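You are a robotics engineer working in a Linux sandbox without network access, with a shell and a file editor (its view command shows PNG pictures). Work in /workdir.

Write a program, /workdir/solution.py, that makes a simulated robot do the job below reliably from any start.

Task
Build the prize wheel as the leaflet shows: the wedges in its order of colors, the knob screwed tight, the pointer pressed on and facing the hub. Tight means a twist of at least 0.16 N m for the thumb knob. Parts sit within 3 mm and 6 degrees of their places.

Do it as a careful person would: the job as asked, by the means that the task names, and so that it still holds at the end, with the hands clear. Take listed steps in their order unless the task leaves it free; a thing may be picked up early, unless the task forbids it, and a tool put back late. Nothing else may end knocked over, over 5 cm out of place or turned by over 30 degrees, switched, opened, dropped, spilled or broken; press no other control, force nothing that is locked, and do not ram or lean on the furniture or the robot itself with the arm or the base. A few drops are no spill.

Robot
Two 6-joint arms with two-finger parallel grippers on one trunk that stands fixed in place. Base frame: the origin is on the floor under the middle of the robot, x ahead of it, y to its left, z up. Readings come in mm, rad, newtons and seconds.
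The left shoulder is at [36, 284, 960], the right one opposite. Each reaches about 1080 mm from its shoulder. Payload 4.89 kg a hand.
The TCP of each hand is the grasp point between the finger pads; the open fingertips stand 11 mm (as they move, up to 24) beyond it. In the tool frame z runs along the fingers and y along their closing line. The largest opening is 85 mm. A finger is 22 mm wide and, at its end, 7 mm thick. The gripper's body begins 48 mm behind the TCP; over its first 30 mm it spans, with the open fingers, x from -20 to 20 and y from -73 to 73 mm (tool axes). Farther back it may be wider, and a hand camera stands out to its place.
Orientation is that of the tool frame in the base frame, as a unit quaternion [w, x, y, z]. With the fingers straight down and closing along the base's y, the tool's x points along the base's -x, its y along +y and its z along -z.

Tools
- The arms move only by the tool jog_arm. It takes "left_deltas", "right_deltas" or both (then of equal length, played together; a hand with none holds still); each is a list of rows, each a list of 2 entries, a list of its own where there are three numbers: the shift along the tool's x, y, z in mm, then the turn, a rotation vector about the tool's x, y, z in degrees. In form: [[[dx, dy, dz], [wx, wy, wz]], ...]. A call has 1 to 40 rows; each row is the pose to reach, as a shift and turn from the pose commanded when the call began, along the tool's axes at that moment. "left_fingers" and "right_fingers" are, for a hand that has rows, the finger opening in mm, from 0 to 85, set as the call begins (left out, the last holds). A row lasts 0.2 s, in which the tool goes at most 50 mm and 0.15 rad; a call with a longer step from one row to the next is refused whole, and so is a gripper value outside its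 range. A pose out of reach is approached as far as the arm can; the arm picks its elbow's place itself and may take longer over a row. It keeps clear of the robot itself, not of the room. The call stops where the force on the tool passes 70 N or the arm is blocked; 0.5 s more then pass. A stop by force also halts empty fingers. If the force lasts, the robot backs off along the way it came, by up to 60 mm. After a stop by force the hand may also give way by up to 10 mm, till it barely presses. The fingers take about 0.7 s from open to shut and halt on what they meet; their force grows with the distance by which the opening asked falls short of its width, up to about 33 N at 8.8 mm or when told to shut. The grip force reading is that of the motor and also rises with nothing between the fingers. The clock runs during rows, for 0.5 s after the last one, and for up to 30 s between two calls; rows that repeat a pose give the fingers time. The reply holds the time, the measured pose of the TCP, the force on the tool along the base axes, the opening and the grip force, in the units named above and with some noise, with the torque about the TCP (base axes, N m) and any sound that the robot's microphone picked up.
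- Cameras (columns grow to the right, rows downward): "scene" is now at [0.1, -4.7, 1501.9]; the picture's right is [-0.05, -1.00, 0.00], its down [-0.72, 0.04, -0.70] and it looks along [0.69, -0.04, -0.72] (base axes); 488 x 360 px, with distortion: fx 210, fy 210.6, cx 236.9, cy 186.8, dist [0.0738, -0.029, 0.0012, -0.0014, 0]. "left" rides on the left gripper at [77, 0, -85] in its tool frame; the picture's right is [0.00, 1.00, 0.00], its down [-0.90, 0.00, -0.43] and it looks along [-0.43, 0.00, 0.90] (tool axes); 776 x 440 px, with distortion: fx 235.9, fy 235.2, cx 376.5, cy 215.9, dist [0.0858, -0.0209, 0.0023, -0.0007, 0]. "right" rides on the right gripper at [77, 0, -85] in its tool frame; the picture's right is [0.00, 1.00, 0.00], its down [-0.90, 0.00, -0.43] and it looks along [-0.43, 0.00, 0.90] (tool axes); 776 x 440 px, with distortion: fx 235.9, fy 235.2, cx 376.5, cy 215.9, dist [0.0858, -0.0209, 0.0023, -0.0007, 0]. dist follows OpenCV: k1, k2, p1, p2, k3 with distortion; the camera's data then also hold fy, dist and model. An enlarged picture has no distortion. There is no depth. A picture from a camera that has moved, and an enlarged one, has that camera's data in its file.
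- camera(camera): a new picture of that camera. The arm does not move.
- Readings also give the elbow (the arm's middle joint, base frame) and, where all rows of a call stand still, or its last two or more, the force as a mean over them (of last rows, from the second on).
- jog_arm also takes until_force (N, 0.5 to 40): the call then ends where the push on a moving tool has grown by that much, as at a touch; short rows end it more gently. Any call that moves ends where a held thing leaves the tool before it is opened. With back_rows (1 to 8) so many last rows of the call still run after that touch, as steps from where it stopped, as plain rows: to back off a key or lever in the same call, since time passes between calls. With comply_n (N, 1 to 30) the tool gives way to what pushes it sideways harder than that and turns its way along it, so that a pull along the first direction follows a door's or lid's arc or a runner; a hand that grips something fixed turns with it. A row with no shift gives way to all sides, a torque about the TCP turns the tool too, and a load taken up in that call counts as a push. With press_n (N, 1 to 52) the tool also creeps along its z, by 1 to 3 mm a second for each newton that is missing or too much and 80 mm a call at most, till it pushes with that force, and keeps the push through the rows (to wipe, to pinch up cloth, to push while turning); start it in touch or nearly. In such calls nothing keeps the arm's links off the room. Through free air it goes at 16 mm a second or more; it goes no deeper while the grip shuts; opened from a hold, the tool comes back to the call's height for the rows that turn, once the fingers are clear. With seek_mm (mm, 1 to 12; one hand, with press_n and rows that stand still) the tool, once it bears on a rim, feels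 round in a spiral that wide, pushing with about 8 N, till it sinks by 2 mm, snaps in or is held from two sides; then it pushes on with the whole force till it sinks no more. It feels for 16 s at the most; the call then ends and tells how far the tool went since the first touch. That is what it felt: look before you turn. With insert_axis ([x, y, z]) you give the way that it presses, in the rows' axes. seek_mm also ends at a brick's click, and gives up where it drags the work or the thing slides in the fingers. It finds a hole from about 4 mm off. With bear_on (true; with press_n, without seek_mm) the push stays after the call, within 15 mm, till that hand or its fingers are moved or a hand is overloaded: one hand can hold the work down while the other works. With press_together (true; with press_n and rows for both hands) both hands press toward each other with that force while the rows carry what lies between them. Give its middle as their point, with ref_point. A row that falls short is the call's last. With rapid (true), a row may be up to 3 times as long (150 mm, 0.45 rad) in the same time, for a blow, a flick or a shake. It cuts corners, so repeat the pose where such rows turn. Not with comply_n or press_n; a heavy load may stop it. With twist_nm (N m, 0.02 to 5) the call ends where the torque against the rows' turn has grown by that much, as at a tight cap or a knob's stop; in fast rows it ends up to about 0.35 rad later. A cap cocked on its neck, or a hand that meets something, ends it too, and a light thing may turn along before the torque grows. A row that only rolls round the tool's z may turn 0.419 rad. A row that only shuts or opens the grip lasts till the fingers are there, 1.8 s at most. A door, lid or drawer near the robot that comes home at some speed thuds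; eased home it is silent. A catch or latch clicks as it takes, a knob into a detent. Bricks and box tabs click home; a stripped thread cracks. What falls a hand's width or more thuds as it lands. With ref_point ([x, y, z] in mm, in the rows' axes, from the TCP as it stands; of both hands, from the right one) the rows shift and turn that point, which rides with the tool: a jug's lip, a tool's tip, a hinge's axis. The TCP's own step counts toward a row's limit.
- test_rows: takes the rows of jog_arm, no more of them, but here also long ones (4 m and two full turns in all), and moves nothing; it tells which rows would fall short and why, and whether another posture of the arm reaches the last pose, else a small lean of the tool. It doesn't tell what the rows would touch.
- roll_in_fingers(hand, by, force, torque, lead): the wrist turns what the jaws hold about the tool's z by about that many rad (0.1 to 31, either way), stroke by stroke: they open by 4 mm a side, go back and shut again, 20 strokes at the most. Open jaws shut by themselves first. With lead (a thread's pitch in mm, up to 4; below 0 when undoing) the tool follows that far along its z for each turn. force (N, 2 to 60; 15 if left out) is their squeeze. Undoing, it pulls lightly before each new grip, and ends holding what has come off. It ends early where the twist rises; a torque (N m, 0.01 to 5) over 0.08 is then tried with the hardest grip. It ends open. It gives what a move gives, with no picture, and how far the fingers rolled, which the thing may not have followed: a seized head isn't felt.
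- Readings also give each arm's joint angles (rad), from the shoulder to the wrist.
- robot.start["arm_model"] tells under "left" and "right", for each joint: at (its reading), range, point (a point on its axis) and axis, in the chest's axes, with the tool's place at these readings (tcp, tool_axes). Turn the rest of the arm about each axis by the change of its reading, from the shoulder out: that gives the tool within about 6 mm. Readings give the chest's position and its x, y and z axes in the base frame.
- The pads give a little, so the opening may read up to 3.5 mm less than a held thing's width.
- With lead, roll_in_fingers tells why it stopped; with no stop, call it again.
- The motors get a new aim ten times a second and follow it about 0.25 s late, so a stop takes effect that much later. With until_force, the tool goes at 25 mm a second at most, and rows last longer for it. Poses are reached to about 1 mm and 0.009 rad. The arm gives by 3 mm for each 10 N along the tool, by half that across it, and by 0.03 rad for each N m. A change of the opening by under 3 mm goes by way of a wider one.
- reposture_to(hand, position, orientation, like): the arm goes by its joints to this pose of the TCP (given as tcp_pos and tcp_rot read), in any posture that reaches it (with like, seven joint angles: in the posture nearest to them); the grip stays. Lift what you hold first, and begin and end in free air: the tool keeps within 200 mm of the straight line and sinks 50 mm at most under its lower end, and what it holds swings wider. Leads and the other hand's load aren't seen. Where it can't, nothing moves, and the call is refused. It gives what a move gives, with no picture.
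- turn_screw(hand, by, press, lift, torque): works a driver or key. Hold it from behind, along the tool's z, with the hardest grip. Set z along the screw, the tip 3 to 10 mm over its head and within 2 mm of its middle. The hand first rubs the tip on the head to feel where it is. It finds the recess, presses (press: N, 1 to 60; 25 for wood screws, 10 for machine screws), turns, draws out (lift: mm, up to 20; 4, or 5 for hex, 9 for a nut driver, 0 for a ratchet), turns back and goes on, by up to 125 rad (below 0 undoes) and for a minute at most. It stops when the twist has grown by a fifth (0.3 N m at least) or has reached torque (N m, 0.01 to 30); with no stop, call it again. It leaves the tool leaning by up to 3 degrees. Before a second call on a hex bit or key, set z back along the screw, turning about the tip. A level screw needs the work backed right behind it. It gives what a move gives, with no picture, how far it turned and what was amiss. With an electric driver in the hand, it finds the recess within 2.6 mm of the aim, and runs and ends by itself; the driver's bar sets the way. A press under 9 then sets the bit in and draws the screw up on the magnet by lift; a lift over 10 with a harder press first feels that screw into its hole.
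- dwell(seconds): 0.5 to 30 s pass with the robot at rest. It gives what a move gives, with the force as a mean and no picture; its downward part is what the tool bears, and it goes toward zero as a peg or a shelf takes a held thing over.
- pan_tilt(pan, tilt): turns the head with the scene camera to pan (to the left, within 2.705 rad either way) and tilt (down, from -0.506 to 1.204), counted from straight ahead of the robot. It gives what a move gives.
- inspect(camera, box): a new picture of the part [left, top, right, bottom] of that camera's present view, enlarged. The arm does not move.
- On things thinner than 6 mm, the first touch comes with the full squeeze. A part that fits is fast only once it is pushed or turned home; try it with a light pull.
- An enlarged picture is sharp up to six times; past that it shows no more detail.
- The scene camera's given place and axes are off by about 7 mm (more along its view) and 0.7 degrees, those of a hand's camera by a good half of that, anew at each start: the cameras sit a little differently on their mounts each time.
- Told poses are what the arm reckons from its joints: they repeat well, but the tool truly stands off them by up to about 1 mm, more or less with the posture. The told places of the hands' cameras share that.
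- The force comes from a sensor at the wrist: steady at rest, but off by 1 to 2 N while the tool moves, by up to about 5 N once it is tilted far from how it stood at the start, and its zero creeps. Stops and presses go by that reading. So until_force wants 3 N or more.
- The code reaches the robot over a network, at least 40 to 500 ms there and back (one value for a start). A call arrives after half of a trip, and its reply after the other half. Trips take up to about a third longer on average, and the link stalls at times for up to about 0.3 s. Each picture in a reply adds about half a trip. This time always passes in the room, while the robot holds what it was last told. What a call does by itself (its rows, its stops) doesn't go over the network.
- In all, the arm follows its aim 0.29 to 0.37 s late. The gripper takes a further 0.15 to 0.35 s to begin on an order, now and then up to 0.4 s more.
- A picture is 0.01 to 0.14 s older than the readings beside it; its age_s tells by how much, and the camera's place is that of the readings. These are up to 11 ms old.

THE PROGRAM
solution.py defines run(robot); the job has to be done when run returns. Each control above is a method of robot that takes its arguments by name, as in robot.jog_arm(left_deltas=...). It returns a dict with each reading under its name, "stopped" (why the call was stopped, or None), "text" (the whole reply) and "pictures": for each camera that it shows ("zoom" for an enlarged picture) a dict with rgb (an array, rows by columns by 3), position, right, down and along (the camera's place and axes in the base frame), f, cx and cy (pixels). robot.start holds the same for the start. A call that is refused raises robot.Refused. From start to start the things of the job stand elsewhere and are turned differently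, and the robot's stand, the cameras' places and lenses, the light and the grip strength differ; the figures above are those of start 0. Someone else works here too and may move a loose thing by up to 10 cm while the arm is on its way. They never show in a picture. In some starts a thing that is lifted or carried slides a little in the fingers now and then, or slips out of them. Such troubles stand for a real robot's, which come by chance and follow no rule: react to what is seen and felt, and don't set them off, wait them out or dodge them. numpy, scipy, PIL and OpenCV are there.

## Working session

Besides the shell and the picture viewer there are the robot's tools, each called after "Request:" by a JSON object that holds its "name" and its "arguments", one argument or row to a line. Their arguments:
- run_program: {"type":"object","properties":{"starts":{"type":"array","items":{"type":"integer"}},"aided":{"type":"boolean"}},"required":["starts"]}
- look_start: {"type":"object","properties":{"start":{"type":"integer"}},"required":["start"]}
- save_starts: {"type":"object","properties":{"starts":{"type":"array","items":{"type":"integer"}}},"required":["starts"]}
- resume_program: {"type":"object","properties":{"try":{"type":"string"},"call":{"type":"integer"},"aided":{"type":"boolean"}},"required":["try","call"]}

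Start 0 reads:
time: 0.0
left_tcp_pos: [642.2, 180.9, 1009.5]
left_tcp_rot: [0.0, -0.001, 1.0, 0.0]
left_wrist_force: [0.0, 0.0, 0.0]
left_wrist_torque: [0.0, 0.0, 0.0]
left_finger_gap: 85.0
left_grasp_force: 0.0
left_joint angles: [0.175, 0.333, 0.0, 1.524, 1.855, 1.571, 0.176]
left_elbow: [196.0, 389.1, 1362.1]
right_tcp_pos: [492.5, -340.6, 1075.0]
right_tcp_rot: [0.001, 0.0, 1.0, 0.0]
right_wrist_force: [0.0, 0.0, 0.0]
right_wrist_torque: [0.0, 0.0, 0.0]
right_finger_gap: 85.0
right_grasp_force: 0.1
right_joint angles: [-0.129, -0.162, 0.0, 1.894, 1.733, 1.571, -0.127]
right_elbow: [-6.9, -404.0, 1378.9]
chest position: [0.1, -0.2, 960.0]
chest axes: [[1.0, 0.0, 0.0], [0.0, 1.0, 0.0], [0.0, 0.0, 1.0]]
head pan, tilt: [-0.054, 0.801]
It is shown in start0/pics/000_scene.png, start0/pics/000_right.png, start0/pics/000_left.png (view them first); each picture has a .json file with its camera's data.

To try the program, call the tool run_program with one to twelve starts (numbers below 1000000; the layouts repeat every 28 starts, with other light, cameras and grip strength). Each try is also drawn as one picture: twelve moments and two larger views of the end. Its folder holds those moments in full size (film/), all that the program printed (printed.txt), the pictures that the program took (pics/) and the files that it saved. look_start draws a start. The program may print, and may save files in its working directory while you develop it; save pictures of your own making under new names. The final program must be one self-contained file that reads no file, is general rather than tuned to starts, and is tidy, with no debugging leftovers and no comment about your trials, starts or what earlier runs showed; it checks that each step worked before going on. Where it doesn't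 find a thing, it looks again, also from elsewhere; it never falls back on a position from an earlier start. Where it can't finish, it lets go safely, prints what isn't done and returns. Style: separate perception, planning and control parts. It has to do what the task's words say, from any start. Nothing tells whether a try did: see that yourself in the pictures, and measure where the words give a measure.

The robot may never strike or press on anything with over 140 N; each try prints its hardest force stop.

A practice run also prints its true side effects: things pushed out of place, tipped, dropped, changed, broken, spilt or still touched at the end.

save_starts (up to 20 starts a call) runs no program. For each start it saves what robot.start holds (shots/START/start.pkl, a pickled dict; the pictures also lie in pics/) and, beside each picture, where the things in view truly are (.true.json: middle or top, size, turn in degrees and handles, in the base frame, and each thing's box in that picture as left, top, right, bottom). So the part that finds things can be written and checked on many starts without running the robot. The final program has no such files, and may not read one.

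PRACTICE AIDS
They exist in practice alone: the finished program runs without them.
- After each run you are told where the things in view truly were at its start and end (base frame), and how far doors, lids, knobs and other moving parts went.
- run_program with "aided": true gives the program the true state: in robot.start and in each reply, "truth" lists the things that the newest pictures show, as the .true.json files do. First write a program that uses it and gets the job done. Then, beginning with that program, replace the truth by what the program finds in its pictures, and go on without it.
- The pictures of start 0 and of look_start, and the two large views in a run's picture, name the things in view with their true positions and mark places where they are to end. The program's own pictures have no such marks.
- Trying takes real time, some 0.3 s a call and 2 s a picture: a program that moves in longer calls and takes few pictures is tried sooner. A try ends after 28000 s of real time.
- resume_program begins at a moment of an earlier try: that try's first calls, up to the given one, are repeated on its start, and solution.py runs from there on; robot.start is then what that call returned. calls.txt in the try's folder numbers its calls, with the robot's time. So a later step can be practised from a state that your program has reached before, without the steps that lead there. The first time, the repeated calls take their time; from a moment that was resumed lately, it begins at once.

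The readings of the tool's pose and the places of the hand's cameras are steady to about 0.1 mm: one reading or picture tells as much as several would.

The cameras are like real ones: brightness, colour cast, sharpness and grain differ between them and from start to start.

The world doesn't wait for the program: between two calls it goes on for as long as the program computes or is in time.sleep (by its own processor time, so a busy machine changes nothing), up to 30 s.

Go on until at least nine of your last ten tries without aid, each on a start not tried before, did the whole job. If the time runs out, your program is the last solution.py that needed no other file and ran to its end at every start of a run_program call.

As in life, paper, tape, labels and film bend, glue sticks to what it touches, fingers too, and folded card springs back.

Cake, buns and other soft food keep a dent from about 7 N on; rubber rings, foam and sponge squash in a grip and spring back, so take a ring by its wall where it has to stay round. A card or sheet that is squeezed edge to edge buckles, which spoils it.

```bash
cd /workdir; ls -laR . | head -50; for f in start0/pics/*.json; do echo $f; cat $f; echo; done; nproc; free -g; python3 -c "import cv2, numpy, scipy; print(cv2.__version__, numpy.__version__, scipy.__version__)"
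```

```text
.:
total 16
drwxr-xr-x  4 agent agent 4096 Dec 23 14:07 .
drwxr-xr-x 22 root  root  4096 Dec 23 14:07 ..
drwxr-xr-x  2 agent agent 4096 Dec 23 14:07 pics
drwxr-xr-x  3 agent agent 4096 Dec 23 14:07 start0

./pics:
total 8
drwxr-xr-x 2 agent agent 4096 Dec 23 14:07 .
drwxr-xr-x 4 agent agent 4096 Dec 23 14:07 ..

./start0:
total 12
drwxr-xr-x 3 agent agent 4096 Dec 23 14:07 .
drwxr-xr-x 4 agent agent 4096 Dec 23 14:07 ..
drwxr-xr-x 2 agent agent 4096 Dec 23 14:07 pics

./start0/pics:
total 1208
drwxr-xr-x 2 agent agent   4096 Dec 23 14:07 .
drwxr-xr-x 3 agent agent   4096 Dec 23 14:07 ..
-rw-r--r-- 1 agent agent    272 Jan  1  1970 000_left.json
-rw-r--r-- 1 agent agent 529451 Jan  1  1970 000_left.png
-rw-r--r-- 1 agent agent    271 Jan  1  1970 000_right.json
-rw-r--r-- 1 agent agent 441346 Jan  1  1970 000_right.png
-rw-r--r-- 1 agent agent    272 Jan  1  1970 000_scene.json
-rw-r--r-- 1 agent agent 237997 Jan  1  1970 000_scene.png
start0/pics/000_left.json
{"position": [565.4, 181.5, 1094.1], "right": [0.0006, 1.0, 0.0007], "down": [0.9029, -0.0009, 0.4299], "along": [0.4299, 0.0003, -0.9029], "f": 235.9, "cx": 376.5, "cy": 215.9, "fy": 235.2, "dist": [0.0858, -0.0209, 0.0023, -0.0007, 0], "model": "radial", "age_s": 0.052}
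start0/pics/000_right.json
{"position": [414.4, -340.7, 1158.7], "right": [0.0025, 1.0, 0.0016], "down": [0.902, -0.0031, 0.4317], "along": [0.4317, 0.0003, -0.902], "f": 235.9, "cx": 376.5, "cy": 215.9, "fy": 235.2, "dist": [0.0858, -0.0209, 0.0023, -0.0007, 0], "model": "radial", "age_s": 0.026}
start0/pics/000_scene.json
{"position": [0.1, -4.7, 1501.9], "right": [-0.0548, -0.9985, 0.0], "down": [-0.7173, 0.0393, -0.6957], "along": [0.6946, -0.0381, -0.7183], "f": 210.0, "cx": 236.9, "cy": 186.8, "fy": 210.6, "dist": [0.0738, -0.029, 0.0012, -0.0014, 0], "model": "radial", "age_s": 0.033}
2
               total        used        free      shared  buff/cache   available
Mem:               3           0           3           0           0           3
Swap:              0           0           0
4.12.0 2.3.5 1.16.1
```

View /workdir/start0/pics/000_scene.png

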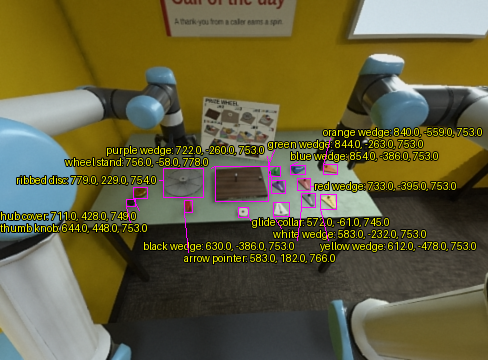

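View /workdir/start0/pics/000_right.png

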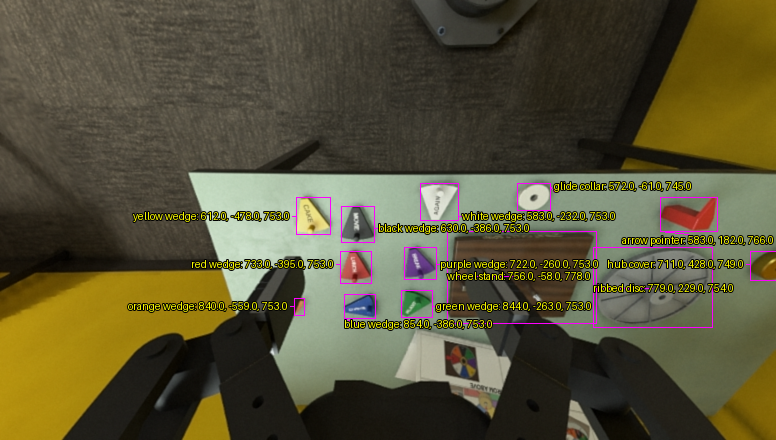

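View /workdir/start0/pics/000_left.png

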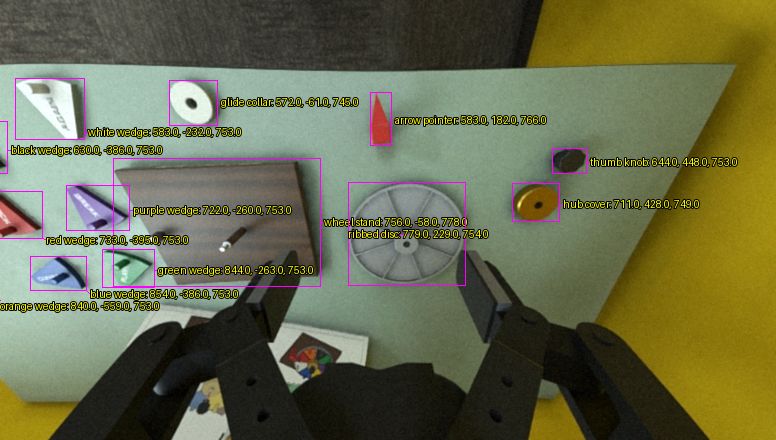

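Request:
{"name": "save_starts", "arguments": {
  "starts": [0,1,2,3,4,5,6,7,8,9,10,11,12,13]
}}

```text
shots/0: start.pkl, pics/000_scene.true.json, pics/000_right.true.json, pics/000_left.true.json
shots/1: start.pkl, pics/000_scene.true.json, pics/000_right.true.json, pics/000_left.true.json
shots/2: start.pkl, pics/000_scene.true.json, pics/000_right.true.json, pics/000_left.true.json
shots/3: start.pkl, pics/000_scene.true.json, pics/000_right.true.json, pics/000_left.true.json
shots/4: start.pkl, pics/000_scene.true.json, pics/000_right.true.json, pics/000_left.true.json
shots/5: start.pkl, pics/000_scene.true.json, pics/000_right.true.json, pics/000_left.true.json
shots/6: start.pkl, pics/000_scene.true.json, pics/000_right.true.json, pics/000_left.true.json
shots/7: start.pkl, pics/000_scene.true.json, pics/000_right.true.json, pics/000_left.true.json
shots/8: start.pkl, pics/000_scene.true.json, pics/000_right.true.json, pics/000_left.true.json
shots/9: start.pkl, pics/000_scene.true.json, pics/000_right.true.json, pics/000_left.true.json
shots/10: start.pkl, pics/000_scene.true.json, pics/000_right.true.json, pics/000_left.true.json
shots/11: start.pkl, pics/000_scene.true.json, pics/000_right.true.json, pics/000_left.true.json
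shots/12: start.pkl, pics/000_scene.true.json, pics/000_right.true.json, pics/000_left.true.json
shots/13: start.pkl, pics/000_scene.true.json, pics/000_right.true.json, pics/000_left.true.json
```

Request:
{"name": "look_start", "arguments": {
  "start": 1
}}

```text
time: 0.0
left_tcp_pos: [522.4, 202.8, 1006.7]
left_tcp_rot: [0.0, 0.0, 1.0, 0.0]
left_wrist_force: [0.0, 0.0, 0.0]
left_wrist_torque: [0.0, 0.0, 0.0]
left_finger_gap: 85.1
left_grasp_force: 0.0
left_joint angles: [0.175, 0.059, 0.0, 1.864, 1.925, 1.571, 0.173]
left_elbow: [84.0, 409.0, 1384.0]
right_tcp_pos: [586.1, -236.9, 1012.3]
right_tcp_rot: [0.0, 0.0, 1.0, 0.0]
right_wrist_force: [0.0, 0.0, 0.0]
right_wrist_torque: [0.0, 0.0, 0.0]
right_finger_gap: 85.1
right_grasp_force: 0.0
right_joint angles: [0.093, 0.164, 0.0, 1.731, 1.895, 1.571, 0.093]
right_elbow: [127.9, -407.1, 1378.9]
chest position: [0.0, -0.1, 959.9]
chest axes: [[1.0, 0.0, 0.0], [0.0, 1.0, 0.0], [0.0, 0.0, 1.0]]
head pan, tilt: [0.028, 0.813]
pictures: runs/002_start1/pics/000_scene.png, runs/002_start1/pics/000_right.png, runs/002_start1/pics/000_left.png
```

```bash
cd /workdir; cat shots/0/pics/000_scene.true.json; echo; cat shots/0/pics/000_left.true.json | head -c 1500; python3 -c "
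import pickle
d=pickle.load(open('shots/0/start.pkl','rb'))
for k,v in d.items():
    if k=='pictures':
        for c,p in v.items(): print(c,{a:(b if a!='rgb' else b.shape) for a,b in p.items()})
    else: print(k,v)
"
```

```text
{"time_s": 0.0, "things": [{"name": "wheel stand", "centre": [756.0, -58.0, 778.0], "size": [250.0, 210.0, 76.0], "yaw": -87.0, "tilt": 0, "foot_top_z": [740.0, 815.0], "box": [215, 166, 268, 201]}, {"name": "glide collar", "centre": [572.0, -61.0, 745.0], "size": [50.0, 50.0, 10.0], "yaw": 168.0, "tilt": 0, "foot_top_z": [740.0, 750.0], "box": [238, 207, 248, 217]}, {"name": "ribbed disc", "centre": [779.0, 229.0, 754.0], "size": [200.0, 200.0, 28.0], "yaw": -91.0, "tilt": 0, "foot_top_z": [740.0, 768.0], "box": [163, 168, 203, 197]}, {"name": "red wedge", "centre": [733.0, -395.0, 753.0], "size": [72.0, 69.0, 26.0], "yaw": 3.0, "tilt": 0, "foot_top_z": [740.0, 766.0], "box": [297, 178, 310, 190]}, {"name": "white wedge", "centre": [583.0, -232.0, 753.0], "size": [72.0, 69.0, 26.0], "yaw": -179.0, "tilt": 0, "foot_top_z": [740.0, 766.0], "box": [273, 202, 289, 216]}, {"name": "blue wedge", "centre": [854.0, -386.0, 753.0], "size": [72.0, 69.0, 26.0], "yaw": 100.0, "tilt": 0, "foot_top_z": [740.0, 766.0], "box": [290, 165, 305, 174]}, {"name": "yellow wedge", "centre": [612.0, -478.0, 753.0], "size": [72.0, 69.0, 26.0], "yaw": 8.0, "tilt": 0, "foot_top_z": [740.0, 766.0], "box": [320, 194, 336, 209]}, {"name": "purple wedge", "centre": [722.0, -260.0, 753.0], "size": [72.0, 69.0, 26.0], "yaw": 19.0, "tilt": 0, "foot_top_z": [740.0, 766.0], "box": [271, 180, 285, 193]}, {"name": "green wedge", "centre": [844.0, -263.0, 753.0], "size": [72.0, 69.0, 26.0], "yaw": 153.0, "tilt": 0, "foot_top_z": [740.0, 766.0], "box": [268, 166, 280, 176]}, {"name":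 "black wedge", "centre": [630.0, -386.0, 753.0], "size": [72.0, 69.0, 26.0], "yaw": 1.0, "tilt": 0, "foot_top_z": [740.0, 766.0], "box": [301, 193, 315, 207]}, {"name": "orange wedge", "centre": [840.0, -559.0, 753.0], "size": [72.0, 69.0, 26.0], "yaw": 52.0, "tilt": 0, "foot_top_z": [740.0, 766.0], "box": [323, 164, 337, 174]}, {"name": "hub cover", "centre": [711.0, 428.0, 749.0], "size": [58.0, 58.0, 18.0], "yaw": 4.0, "tilt": 0, "foot_top_z": [740.0, 758.0], "box": [133, 187, 147, 198]}, {"name": "thumb knob", "centre": [644.0, 448.0, 753.0], "size": [32.0, 32.0, 26.0], "yaw": -105.0, "tilt": 0, "foot_top_z": [740.0, 766.0], "box": [126, 199, 135, 206]}, {"name": "arrow pointer", "centre": [583.0, 182.0, 766.0], "size": [58.0, 24.0, 52.0], "yaw": 7.0, "tilt": 0, "foot_top_z": [740.0, 792.0], "box": [184, 200, 192, 212]}]}
{"time_s": 0.0, "things": [{"name": "wheel stand", "centre": [756.0, -58.0, 778.0], "size": [250.0, 210.0, 76.0], "yaw": -87.0, "tilt": 0, "foot_top_z": [740.0, 815.0], "box": [113, 158, 320, 286]}, {"name": "glide collar", "centre": [572.0, -61.0, 745.0], "size": [50.0, 50.0, 10.0], "yaw": 168.0, "tilt": 0, "foot_top_z": [740.0, 750.0], "box": [169, 80, 217, 125]}, {"name": "ribbed disc", "centre": [779.0, 229.0, 754.0], "size": [200.0, 200.0, 28.0], "yaw": -91.0, "tilt": 0, "foot_top_z": [740.0, 768.0], "box": [348, 182, 465, 285]}, {"name": "red wedge", "centre": [733.0, -395.0, 753.0], "size": [72.0, 69.0, 26.0], "yaw": 3.0, "tilt": 0, "foot_top_z": [740.0, 766.0], "box": [-18, 191, 42, 238]}, {"name": "white wedge", "centre": [583.0, -232.0, 753.0], "size": [72.0, 69.0, 26.0], "yaw": -179.0, "tilt": 0, "foot_top_z": [740.0, 766.0], "box": [15, 78, 84, 139]}, {"name": "blue wedge", "centre": [854.0, -386.0, 753.0], "size": [72.0, 69.0, 26.0], "yaw":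 100.0, "tilt": 0, "foot_top_z": [740.0, 766.0], "box": [30, 256, 86, 290]}, {"name": "yellow wedge", "centre": [612.0, -478.0, 753.0], "size": [72.0, 69.0, 26.0], "yaw": 8.0, "tilt": 0, "foot_top_z": [740.0, 766.0]}, {"name": "purple wedge", "centre": [722.0, -260.0, 753.0], "size": [72.0, 69.0, 26.0], "yaw": 19.0, "tilt": 0, "foot_top_z": [740.0, 766.0], "box": [66, 185, 129, 230]}, {"name": "green wedge", "centre": [844.0, -263.0, 753.0], "size": [72.0, 69.0, 26.0], "yaw": 153.0, "tilt": 0, "foot_top_z": [740.0, 766.0], "boxstopped None
text time: 0.0
left_tcp_pos: [642.2, 180.9, 1009.5]
left_tcp_rot: [0.0, -0.001, 1.0, 0.0]
left_wrist_force: [0.0, 0.0, 0.0]
left_wrist_torque: [0.0, 0.0, 0.0]
left_finger_gap: 85.0
left_grasp_force: 0.0
left_joint angles: [0.175, 0.333, 0.0, 1.524, 1.855, 1.571, 0.176]
left_elbow: [196.0, 389.1, 1362.1]
right_tcp_pos: [492.5, -340.6, 1075.0]
right_tcp_rot: [0.001, 0.0, 1.0, 0.0]
right_wrist_force: [0.0, 0.0, 0.0]
right_wrist_torque: [0.0, 0.0, 0.0]
right_finger_gap: 85.0
right_grasp_force: 0.1
right_joint angles: [-0.129, -0.162, 0.0, 1.894, 1.733, 1.571, -0.127]
right_elbow: [-6.9, -404.0, 1378.9]
chest position: [0.1, -0.2, 960.0]
chest axes: [[1.0, 0.0, 0.0], [0.0, 1.0, 0.0], [0.0, 0.0, 1.0]]
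head pan, tilt: [-0.054, 0.801]
time 0.0
left_tcp_pos [642.2, 180.9, 1009.5]
left_tcp_rot [0.0, -0.001, 1.0, 0.0]
left_wrist_force [0.0, 0.0, 0.0]
left_wrist_torque [0.0, 0.0, 0.0]
left_finger_gap 85.0
left_grasp_force 0.0
left_joint angles [0.175, 0.333, 0.0, 1.524, 1.855, 1.571, 0.176]
left_elbow [196.0, 389.1, 1362.1]
right_tcp_pos [492.5, -340.6, 1075.0]
right_tcp_rot [0.001, 0.0, 1.0, 0.0]
right_wrist_force [0.0, 0.0, 0.0]
right_wrist_torque [0.0, 0.0, 0.0]
right_finger_gap 85.0
right_grasp_force 0.1
right_joint angles [-0.129, -0.162, 0.0, 1.894, 1.733, 1.571, -0.127]
right_elbow [-6.9, -404.0, 1378.9]
chest position [0.1, -0.2, 960.0]
chest axes [[1.0, 0.0, 0.0], [0.0, 1.0, 0.0], [0.0, 0.0, 1.0]]
head pan, tilt [-0.054, 0.801]
scene {'position': array([ 1.0000e-01, -4.7000e+00,  1.5019e+03]), 'right': array([-0.0548, -0.9985,  0.    ]), 'down': array([-0.7173,  0.0393, -0.6957]), 'along': array([ 0.6946, -0.0381, -0.7183]), 'f': 210.0, 'cx': 236.9, 'cy': 186.8, 'fy': 210.6, 'dist': array([ 0.0738, -0.029 ,  0.0012, -0.0014,  0.    ]), 'model': 'radial', 'age_s': 0.033, 'rgb': (360, 488, 3)}
right {'position': array([ 414.4, -340.7, 1158.7]), 'right': array([0.0025, 1.    , 0.0016]), 'down': array([ 0.902 , -0.0031,  0.4317]), 'along': array([ 4.317e-01,  3.000e-04, -9.020e-01]), 'f': 235.9, 'cx': 376.5, 'cy': 215.9, 'fy': 235.2, 'dist': array([ 0.0858, -0.0209,  0.0023, -0.0007,  0.    ]), 'model': 'radial', 'age_s': 0.026, 'rgb': (440, 776, 3)}
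left {'position': array([ 565.4,  181.5, 1094.1]), 'right': array([6.e-04, 1.e+00, 7.e-04]), 'down': array([ 9.029e-01, -9.000e-04,  4.299e-01]), 'along': array([ 4.299e-01,  3.000e-04, -9.029e-01]), 'f': 235.9, 'cx': 376.5, 'cy': 215.9, 'fy': 235.2, 'dist': array([ 0.0858, -0.0209,  0.0023, -0.0007,  0.    ]), 'model': 'radial', 'age_s': 0.052, 'rgb': (440, 776, 3)}
arm_model {'left': {'at': [0.17488, 0.33283, 0.0, 1.5228, 1.85563, 1.57062, 0.17593], 'range': [[-2.96706, 2.96706], [-1.65806, 1.95477], [0.0, 0.0], [0.03491, 2.86234], [-1.15192, 4.76475], [-2.96706, 2.96706], [-3.05433, 3.05433]], 'point': [[60.0, 420.0, 0.0], [36.0, 284.1, 0.0], [36.0, 284.1, 0.0], [195.5, 388.9, 401.7], [566.0, 323.5, 291.5], [543.9, 198.4, 291.5], [642.4, 181.0, 191.5]], 'axis': [[0.0, 0.0, -1.0], [0.174, 0.9847, 0.0], [0.0, 0.0, 0.0], [0.174, 0.9847, 0.0], [-0.174, -0.9847, 0.0], [0.9847, -0.174, -0.0001], [0.0001, 0.0002, 1.0]], 'slides': [False, False, False, False, False, False, False], 'tcp': [642.3, 181.0, 49.5], 'tool_axes': [[-1.0, -0.0011, 0.0001], [-0.0011, 1.0, -0.0002], [-0.0001, -0.0002, -1.0]]}, 'right': {'at': [-0.12828, -0.16214, 0.0, 1.89316, 1.73329, 1.56992, -0.12741], 'range': [[-2.96706, 2.96706], [-1.65806, 1.95477], [0.0, 0.0], [0.03491, 2.86234], [-1.15192, 4.76475], [-2.96706, 2.96706], [-3.05433, 3.05433]], 'point': [[60.0, -420.0, 0.0], [77.7, -283.1, 0.0], [77.7, -283.1, 0.0], [-7.2, -404.3, 419.4], [376.6, -453.8, 356.9], [392.9, -327.8, 356.9], [492.3, -340.6, 257.1]], 'axis': [[0.0, 0.0, 1.0], [0.128, 0.9918, 0.0], [0.0, 0.0, 0.0], [0.128, 0.9918, 0.0], [-0.128, -0.9918, 0.0], [-0.9918, 0.128, -0.0024], [0.0025, 0.0005, -1.0]], 'slides': [False, False, False, False, False, False, False], 'tcp': [492.7, -340.5, 115.1], 'tool_axes': [[-1.0, 0.0008, -0.0025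], [0.0008, 1.0, 0.0005], [0.0025, 0.0005, -1.0]]}}
```

View /workdir/runs/002_start1/pics/000_scene.png

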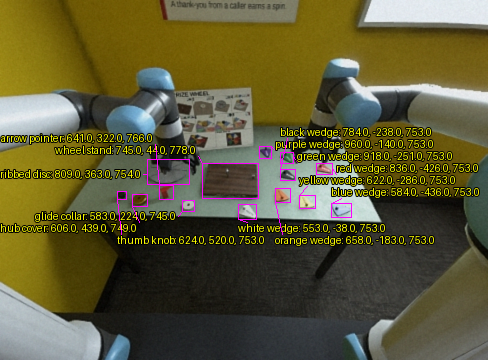

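View /workdir/runs/002_start1/pics/000_right.png

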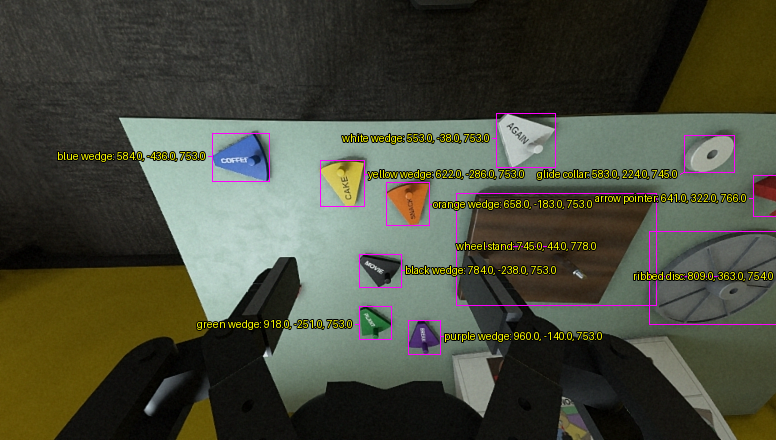

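```bash
cd /workdir; cat > solution.py <<'E'
import numpy as np
def run(robot):
    r=robot.inspect(camera="scene", box=[195,90,290,168]); print(r['text']); print({k:(v if k!='rgb' else v.shape) for k,v in r['pictures']['zoom'].items()})
    r=robot.inspect(camera="scene", box=[200,93,245,130]); print(r['text']);print({k:(v if k!='rgb' else v.shape) for k,v in r['pictures']['zoom'].items()})
    r=robot.inspect(camera="scene", box=[235,93,285,130])
    r=robot.inspect(camera="scene", box=[200,125,280,165])
    r=robot.inspect(camera="scene", box=[205,158,280,222])
    r=robot.inspect(camera="scene", box=[120,160,210,220])
    r=robot.inspect(camera="left", box=[340,175,475,292]);print({k:(v if k!='rgb' else v.shape) for k,v in r['pictures']['zoom'].items()})
    r=robot.inspect(camera="left", box=[105,150,330,295])
    r=robot.inspect(camera="left", box=[490,135,610,235])
    r=robot.inspect(camera="left", box=[330,80,430,160])
    r=robot.inspect(camera="right", box=[290,180,470,325])
    r=robot.inspect(camera="right", box=[640,180,740,250])
    r=robot.camera(camera="left"); print(r['text']); print(r.keys())
    r=robot.jog_arm(left_deltas=[[[0,0,-10],[0,0,0]]]); print(r['text']); print(r.keys(), r['pictures'].keys())
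E
```

```text
(no output)
```

Request:
{"name": "run_program", "arguments": {
  "starts": [0],
  "aided": true
}}

```text
start 0: the program ran to its end; ended at 5 s after 14 calls; force stops 0; side effects: none; picture: runs/003_start0/film.png
truly, at the start (base frame, mm): wheel stand middle [756.0, -58.0, 778.0], turned -87.0 degrees; glide collar middle [572.0, -61.0, 745.0], turned 168.0 degrees; ribbed disc middle [779.0, 229.0, 754.0], turned -91.0 degrees; red wedge middle [733.0, -395.0, 753.0], turned 3.0 degrees; white wedge middle [583.0, -232.0, 753.0], turned -179.0 degrees; blue wedge middle [854.0, -386.0, 753.0], turned 100.0 degrees; yellow wedge middle [612.0, -478.0, 753.0], turned 8.0 degrees; purple wedge middle [722.0, -260.0, 753.0], turned 19.0 degrees; green wedge middle [844.0, -263.0, 753.0], turned 153.0 degrees; black wedge middle [630.0, -386.0, 753.0], turned 1.0 degrees; orange wedge middle [840.0, -559.0, 753.0], turned 52.0 degrees; hub cover middle [711.0, 428.0, 749.0], turned 4.0 degrees; thumb knob middle [644.0, 448.0, 753.0], turned -105.0 degrees; arrow pointer middle [583.0, 182.0, 766.0], turned 7.0 degrees
truly, at the end (base frame, mm): wheel stand middle [756.0, -58.0, 778.0], turned -87.0 degrees; glide collar middle [572.0, -61.0, 745.0], turned 168.0 degrees; ribbed disc middle [779.0, 229.0, 754.0], turned -91.0 degrees; red wedge middle [733.0, -395.0, 753.0], turned 3.0 degrees; white wedge middle [583.0, -232.0, 753.0], turned -179.0 degrees; blue wedge middle [854.0, -386.0, 753.0], turned 100.0 degrees; yellow wedge middle [612.0, -478.0, 753.0], turned 8.0 degrees; purple wedge middle [722.0, -260.0, 753.0], turned 19.0 degrees; green wedge middle [844.0, -263.0, 753.0], turned 153.0 degrees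; black wedge middle [630.0, -386.0, 753.0], turned 1.0 degrees; orange wedge middle [840.0, -559.0, 753.0], turned 52.0 degrees; hub cover middle [711.0, 428.0, 749.0], turned 4.0 degrees; thumb knob middle [644.0, 448.0, 753.0], turned -105.0 degrees; arrow pointer middle [583.0, 182.0, 766.0], turned 7.0 degrees
4.69 times; it has an f, cx and cy of its own
{'position': array([ 1.0000e-01, -4.7000e+00,  1.5019e+03]), 'right': array([-0.0548, -0.9985,  0.    ]), 'down': array([-0.7173,  0.0394, -0.6957]), 'along': array([ 0.6946, -0.0381, -0.7183]), 'f': 985.1, 'cx': 217.7, 'cy': 447.1, 'age_s': 0.053, 'rgb': (360, 488, 3)}
9.92 times; it has an f, cx and cy of its own
{'position': array([ 1.0000e-01, -4.7000e+00,  1.5019e+03]), 'right': array([-0.0548, -0.9985,  0.    ]), 'down': array([-0.7173,  0.0394, -0.6957]), 'along': array([ 0.6946, -0.0381, -0.7183]), 'f': 2083.8, 'cx': 385.1, 'cy': 917.6, 'age_s': 0.043, 'rgb': (360, 488, 3)}
{'position': array([ 565.4,  181.5, 1094.1]), 'right': array([6.e-04, 1.e+00, 6.e-04]), 'down': array([ 9.029e-01, -9.000e-04,  4.299e-01]), 'along': array([ 4.299e-01,  2.000e-04, -9.029e-01]), 'f': 897.1, 'cx': 272.5, 'cy': 155.6, 'age_s': 0.024, 'rgb': (443, 776, 3)}
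taken
dict_keys(['stopped', 'text', 'taken', 'truth', 'pictures'])
time: 4.9
left_tcp_pos: [642.4, 181.2, 1019.4]
left_tcp_rot: [0.0, -0.001, 1.0, 0.0]
left_wrist_force: [0.1, 0.3, 0.0]
left_wrist_torque: [-0.05, 0.01, -0.01]
left_finger_gap: 85.0
left_grasp_force: 0.1
left_joint angles: [0.175, 0.326, 0.0, 1.504, 1.831, 1.571, 0.176]
left_elbow: [193.0, 389.0, 1363.0]
right_tcp_pos: [492.5, -340.6, 1075.0]
right_tcp_rot: [0.001, 0.0, 1.0, 0.0]
right_wrist_force: [-0.3, 0.2, 0.1]
right_wrist_torque: [-0.02, -0.05, 0.02]
right_finger_gap: 85.0
right_grasp_force: 0.1
right_joint angles: [-0.129, -0.162, 0.0, 1.894, 1.733, 1.571, -0.127]
right_elbow: [-6.9, -404.0, 1378.9]
left joints allow a turn about the tool's z of: [3.142, -2.793]
chest position: [0.1, -0.2, 960.0]
chest axes: [[1.0, 0.0, 0.0], [0.0, 1.0, 0.0], [0.0, 0.0, 1.0]]
head pan, tilt: [-0.054, 0.801]
dict_keys(['stopped', 'text', 'time', 'left_tcp_pos', 'left_tcp_rot', 'left_wrist_force', 'left_wrist_torque', 'left_finger_gap', 'left_grasp_force', 'left_joint angles', 'left_elbow', 'right_tcp_pos', 'right_tcp_rot', 'right_wrist_force', 'right_wrist_torque', 'right_finger_gap', 'right_grasp_force', 'right_joint angles', 'right_elbow', "left joints allow a turn about the tool's z of", 'chest position', 'chest axes', 'head pan, tilt', 'truth', 'pictures']) dict_keys([])
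```

Request:
{"name": "save_starts", "arguments": {
  "starts": [14,15,16,17,18,19,20,21,22,23,24,25,26,27]
}}

```text
shots/14: start.pkl, pics/000_scene.true.json, pics/000_right.true.json, pics/000_left.true.json
shots/15: start.pkl, pics/000_scene.true.json, pics/000_right.true.json, pics/000_left.true.json
shots/16: start.pkl, pics/000_scene.true.json, pics/000_right.true.json, pics/000_left.true.json
shots/17: start.pkl, pics/000_scene.true.json, pics/000_right.true.json, pics/000_left.true.json
shots/18: start.pkl, pics/000_scene.true.json, pics/000_right.true.json, pics/000_left.true.json
shots/19: start.pkl, pics/000_scene.true.json, pics/000_right.true.json, pics/000_left.true.json
shots/20: start.pkl, pics/000_scene.true.json, pics/000_right.true.json, pics/000_left.true.json
shots/21: start.pkl, pics/000_scene.true.json, pics/000_right.true.json, pics/000_left.true.json
shots/22: start.pkl, pics/000_scene.true.json, pics/000_right.true.json, pics/000_left.true.json
shots/23: start.pkl, pics/000_scene.true.json, pics/000_right.true.json, pics/000_left.true.json
shots/24: start.pkl, pics/000_scene.true.json, pics/000_right.true.json, pics/000_left.true.json
shots/25: start.pkl, pics/000_scene.true.json, pics/000_right.true.json, pics/000_left.true.json
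shots/26: start.pkl, pics/000_scene.true.json, pics/000_right.true.json, pics/000_left.true.json
shots/27: start.pkl, pics/000_scene.true.json, pics/000_right.true.json, pics/000_left.true.json
```

```bash
cd /workdir; ls runs runs/003_start0 runs/003_start0/pics; cat runs/003_start0/calls.txt
```

```text
runs:
002_start1
003_start0

runs/003_start0:
calls.txt
film
film.png
pics
printed.txt
solution.py

runs/003_start0/pics:
000_left.json
000_left.png
000_right.json
000_right.png
000_scene.json
000_scene.png
001_zoom.json
001_zoom.png
002_zoom.json
002_zoom.png
003_zoom.json
003_zoom.png
004_zoom.json
004_zoom.png
005_zoom.json
005_zoom.png
006_zoom.json
006_zoom.png
007_zoom.json
007_zoom.png
008_zoom.json
008_zoom.png
009_zoom.json
009_zoom.png
010_zoom.json
010_zoom.png
011_zoom.json
011_zoom.png
012_zoom.json
012_zoom.png
013_left.json
013_left.png
1 0.1 s inspect
2 0.4 s inspect
3 0.7 s inspect
4 1.0 s inspect
5 1.3 s inspect
6 1.7 s inspect
7 2.0 s inspect
8 2.3 s inspect
9 2.6 s inspect
10 2.9 s inspect
11 3.1 s inspect
12 3.5 s inspect
13 3.8 s camera
14 4.9 s jog_arm
```

```bash
cd /workdir; cat > mont.py <<'E'
import sys, numpy as np, cv2
def mont(files,out,cols=2,scale=1.0):
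    ims=[cv2.imread(f) if isinstance(f,str) else f for f in files]
    ims=[cv2.resize(i,None,fx=scale,fy=scale,interpolation=cv2.INTER_CUBIC if scale>1 else cv2.INTER_AREA) for i in ims]
    h=max(i.shape[0] for i in ims); w=max(i.shape[1] for i in ims)
    rows=(len(ims)+cols-1)//cols
    M=np.zeros((rows*h,cols*w,3),np.uint8)
    for k,i in enumerate(ims):
        r,c=divmod(k,cols); M[r*h:r*h+i.shape[0],c*w:c*w+i.shape[1]]=i
        if isinstance(files[k],str): cv2.putText(M,files[k].split('/')[-1][:-4],(c*w+3,r*h+12),0,0.4,(0,255,255),1)
    cv2.imwrite(out,M)
if __name__=='__main__':
    mont(sys.argv[4:],sys.argv[1],int(sys.argv[2]),float(sys.argv[3]))
E
P=runs/003_start0/pics; python3 mont.py pics/a.png 2 1.7 $P/00[1-4]_zoom.png; python3 mont.py pics/b.png 2 1 $P/00[7-9]_zoom.png $P/01[0-2]_zoom.png; python3 mont.py pics/c.png 2 1.6 $P/00[5-6]_zoom.png
```

```text
(no output)
```

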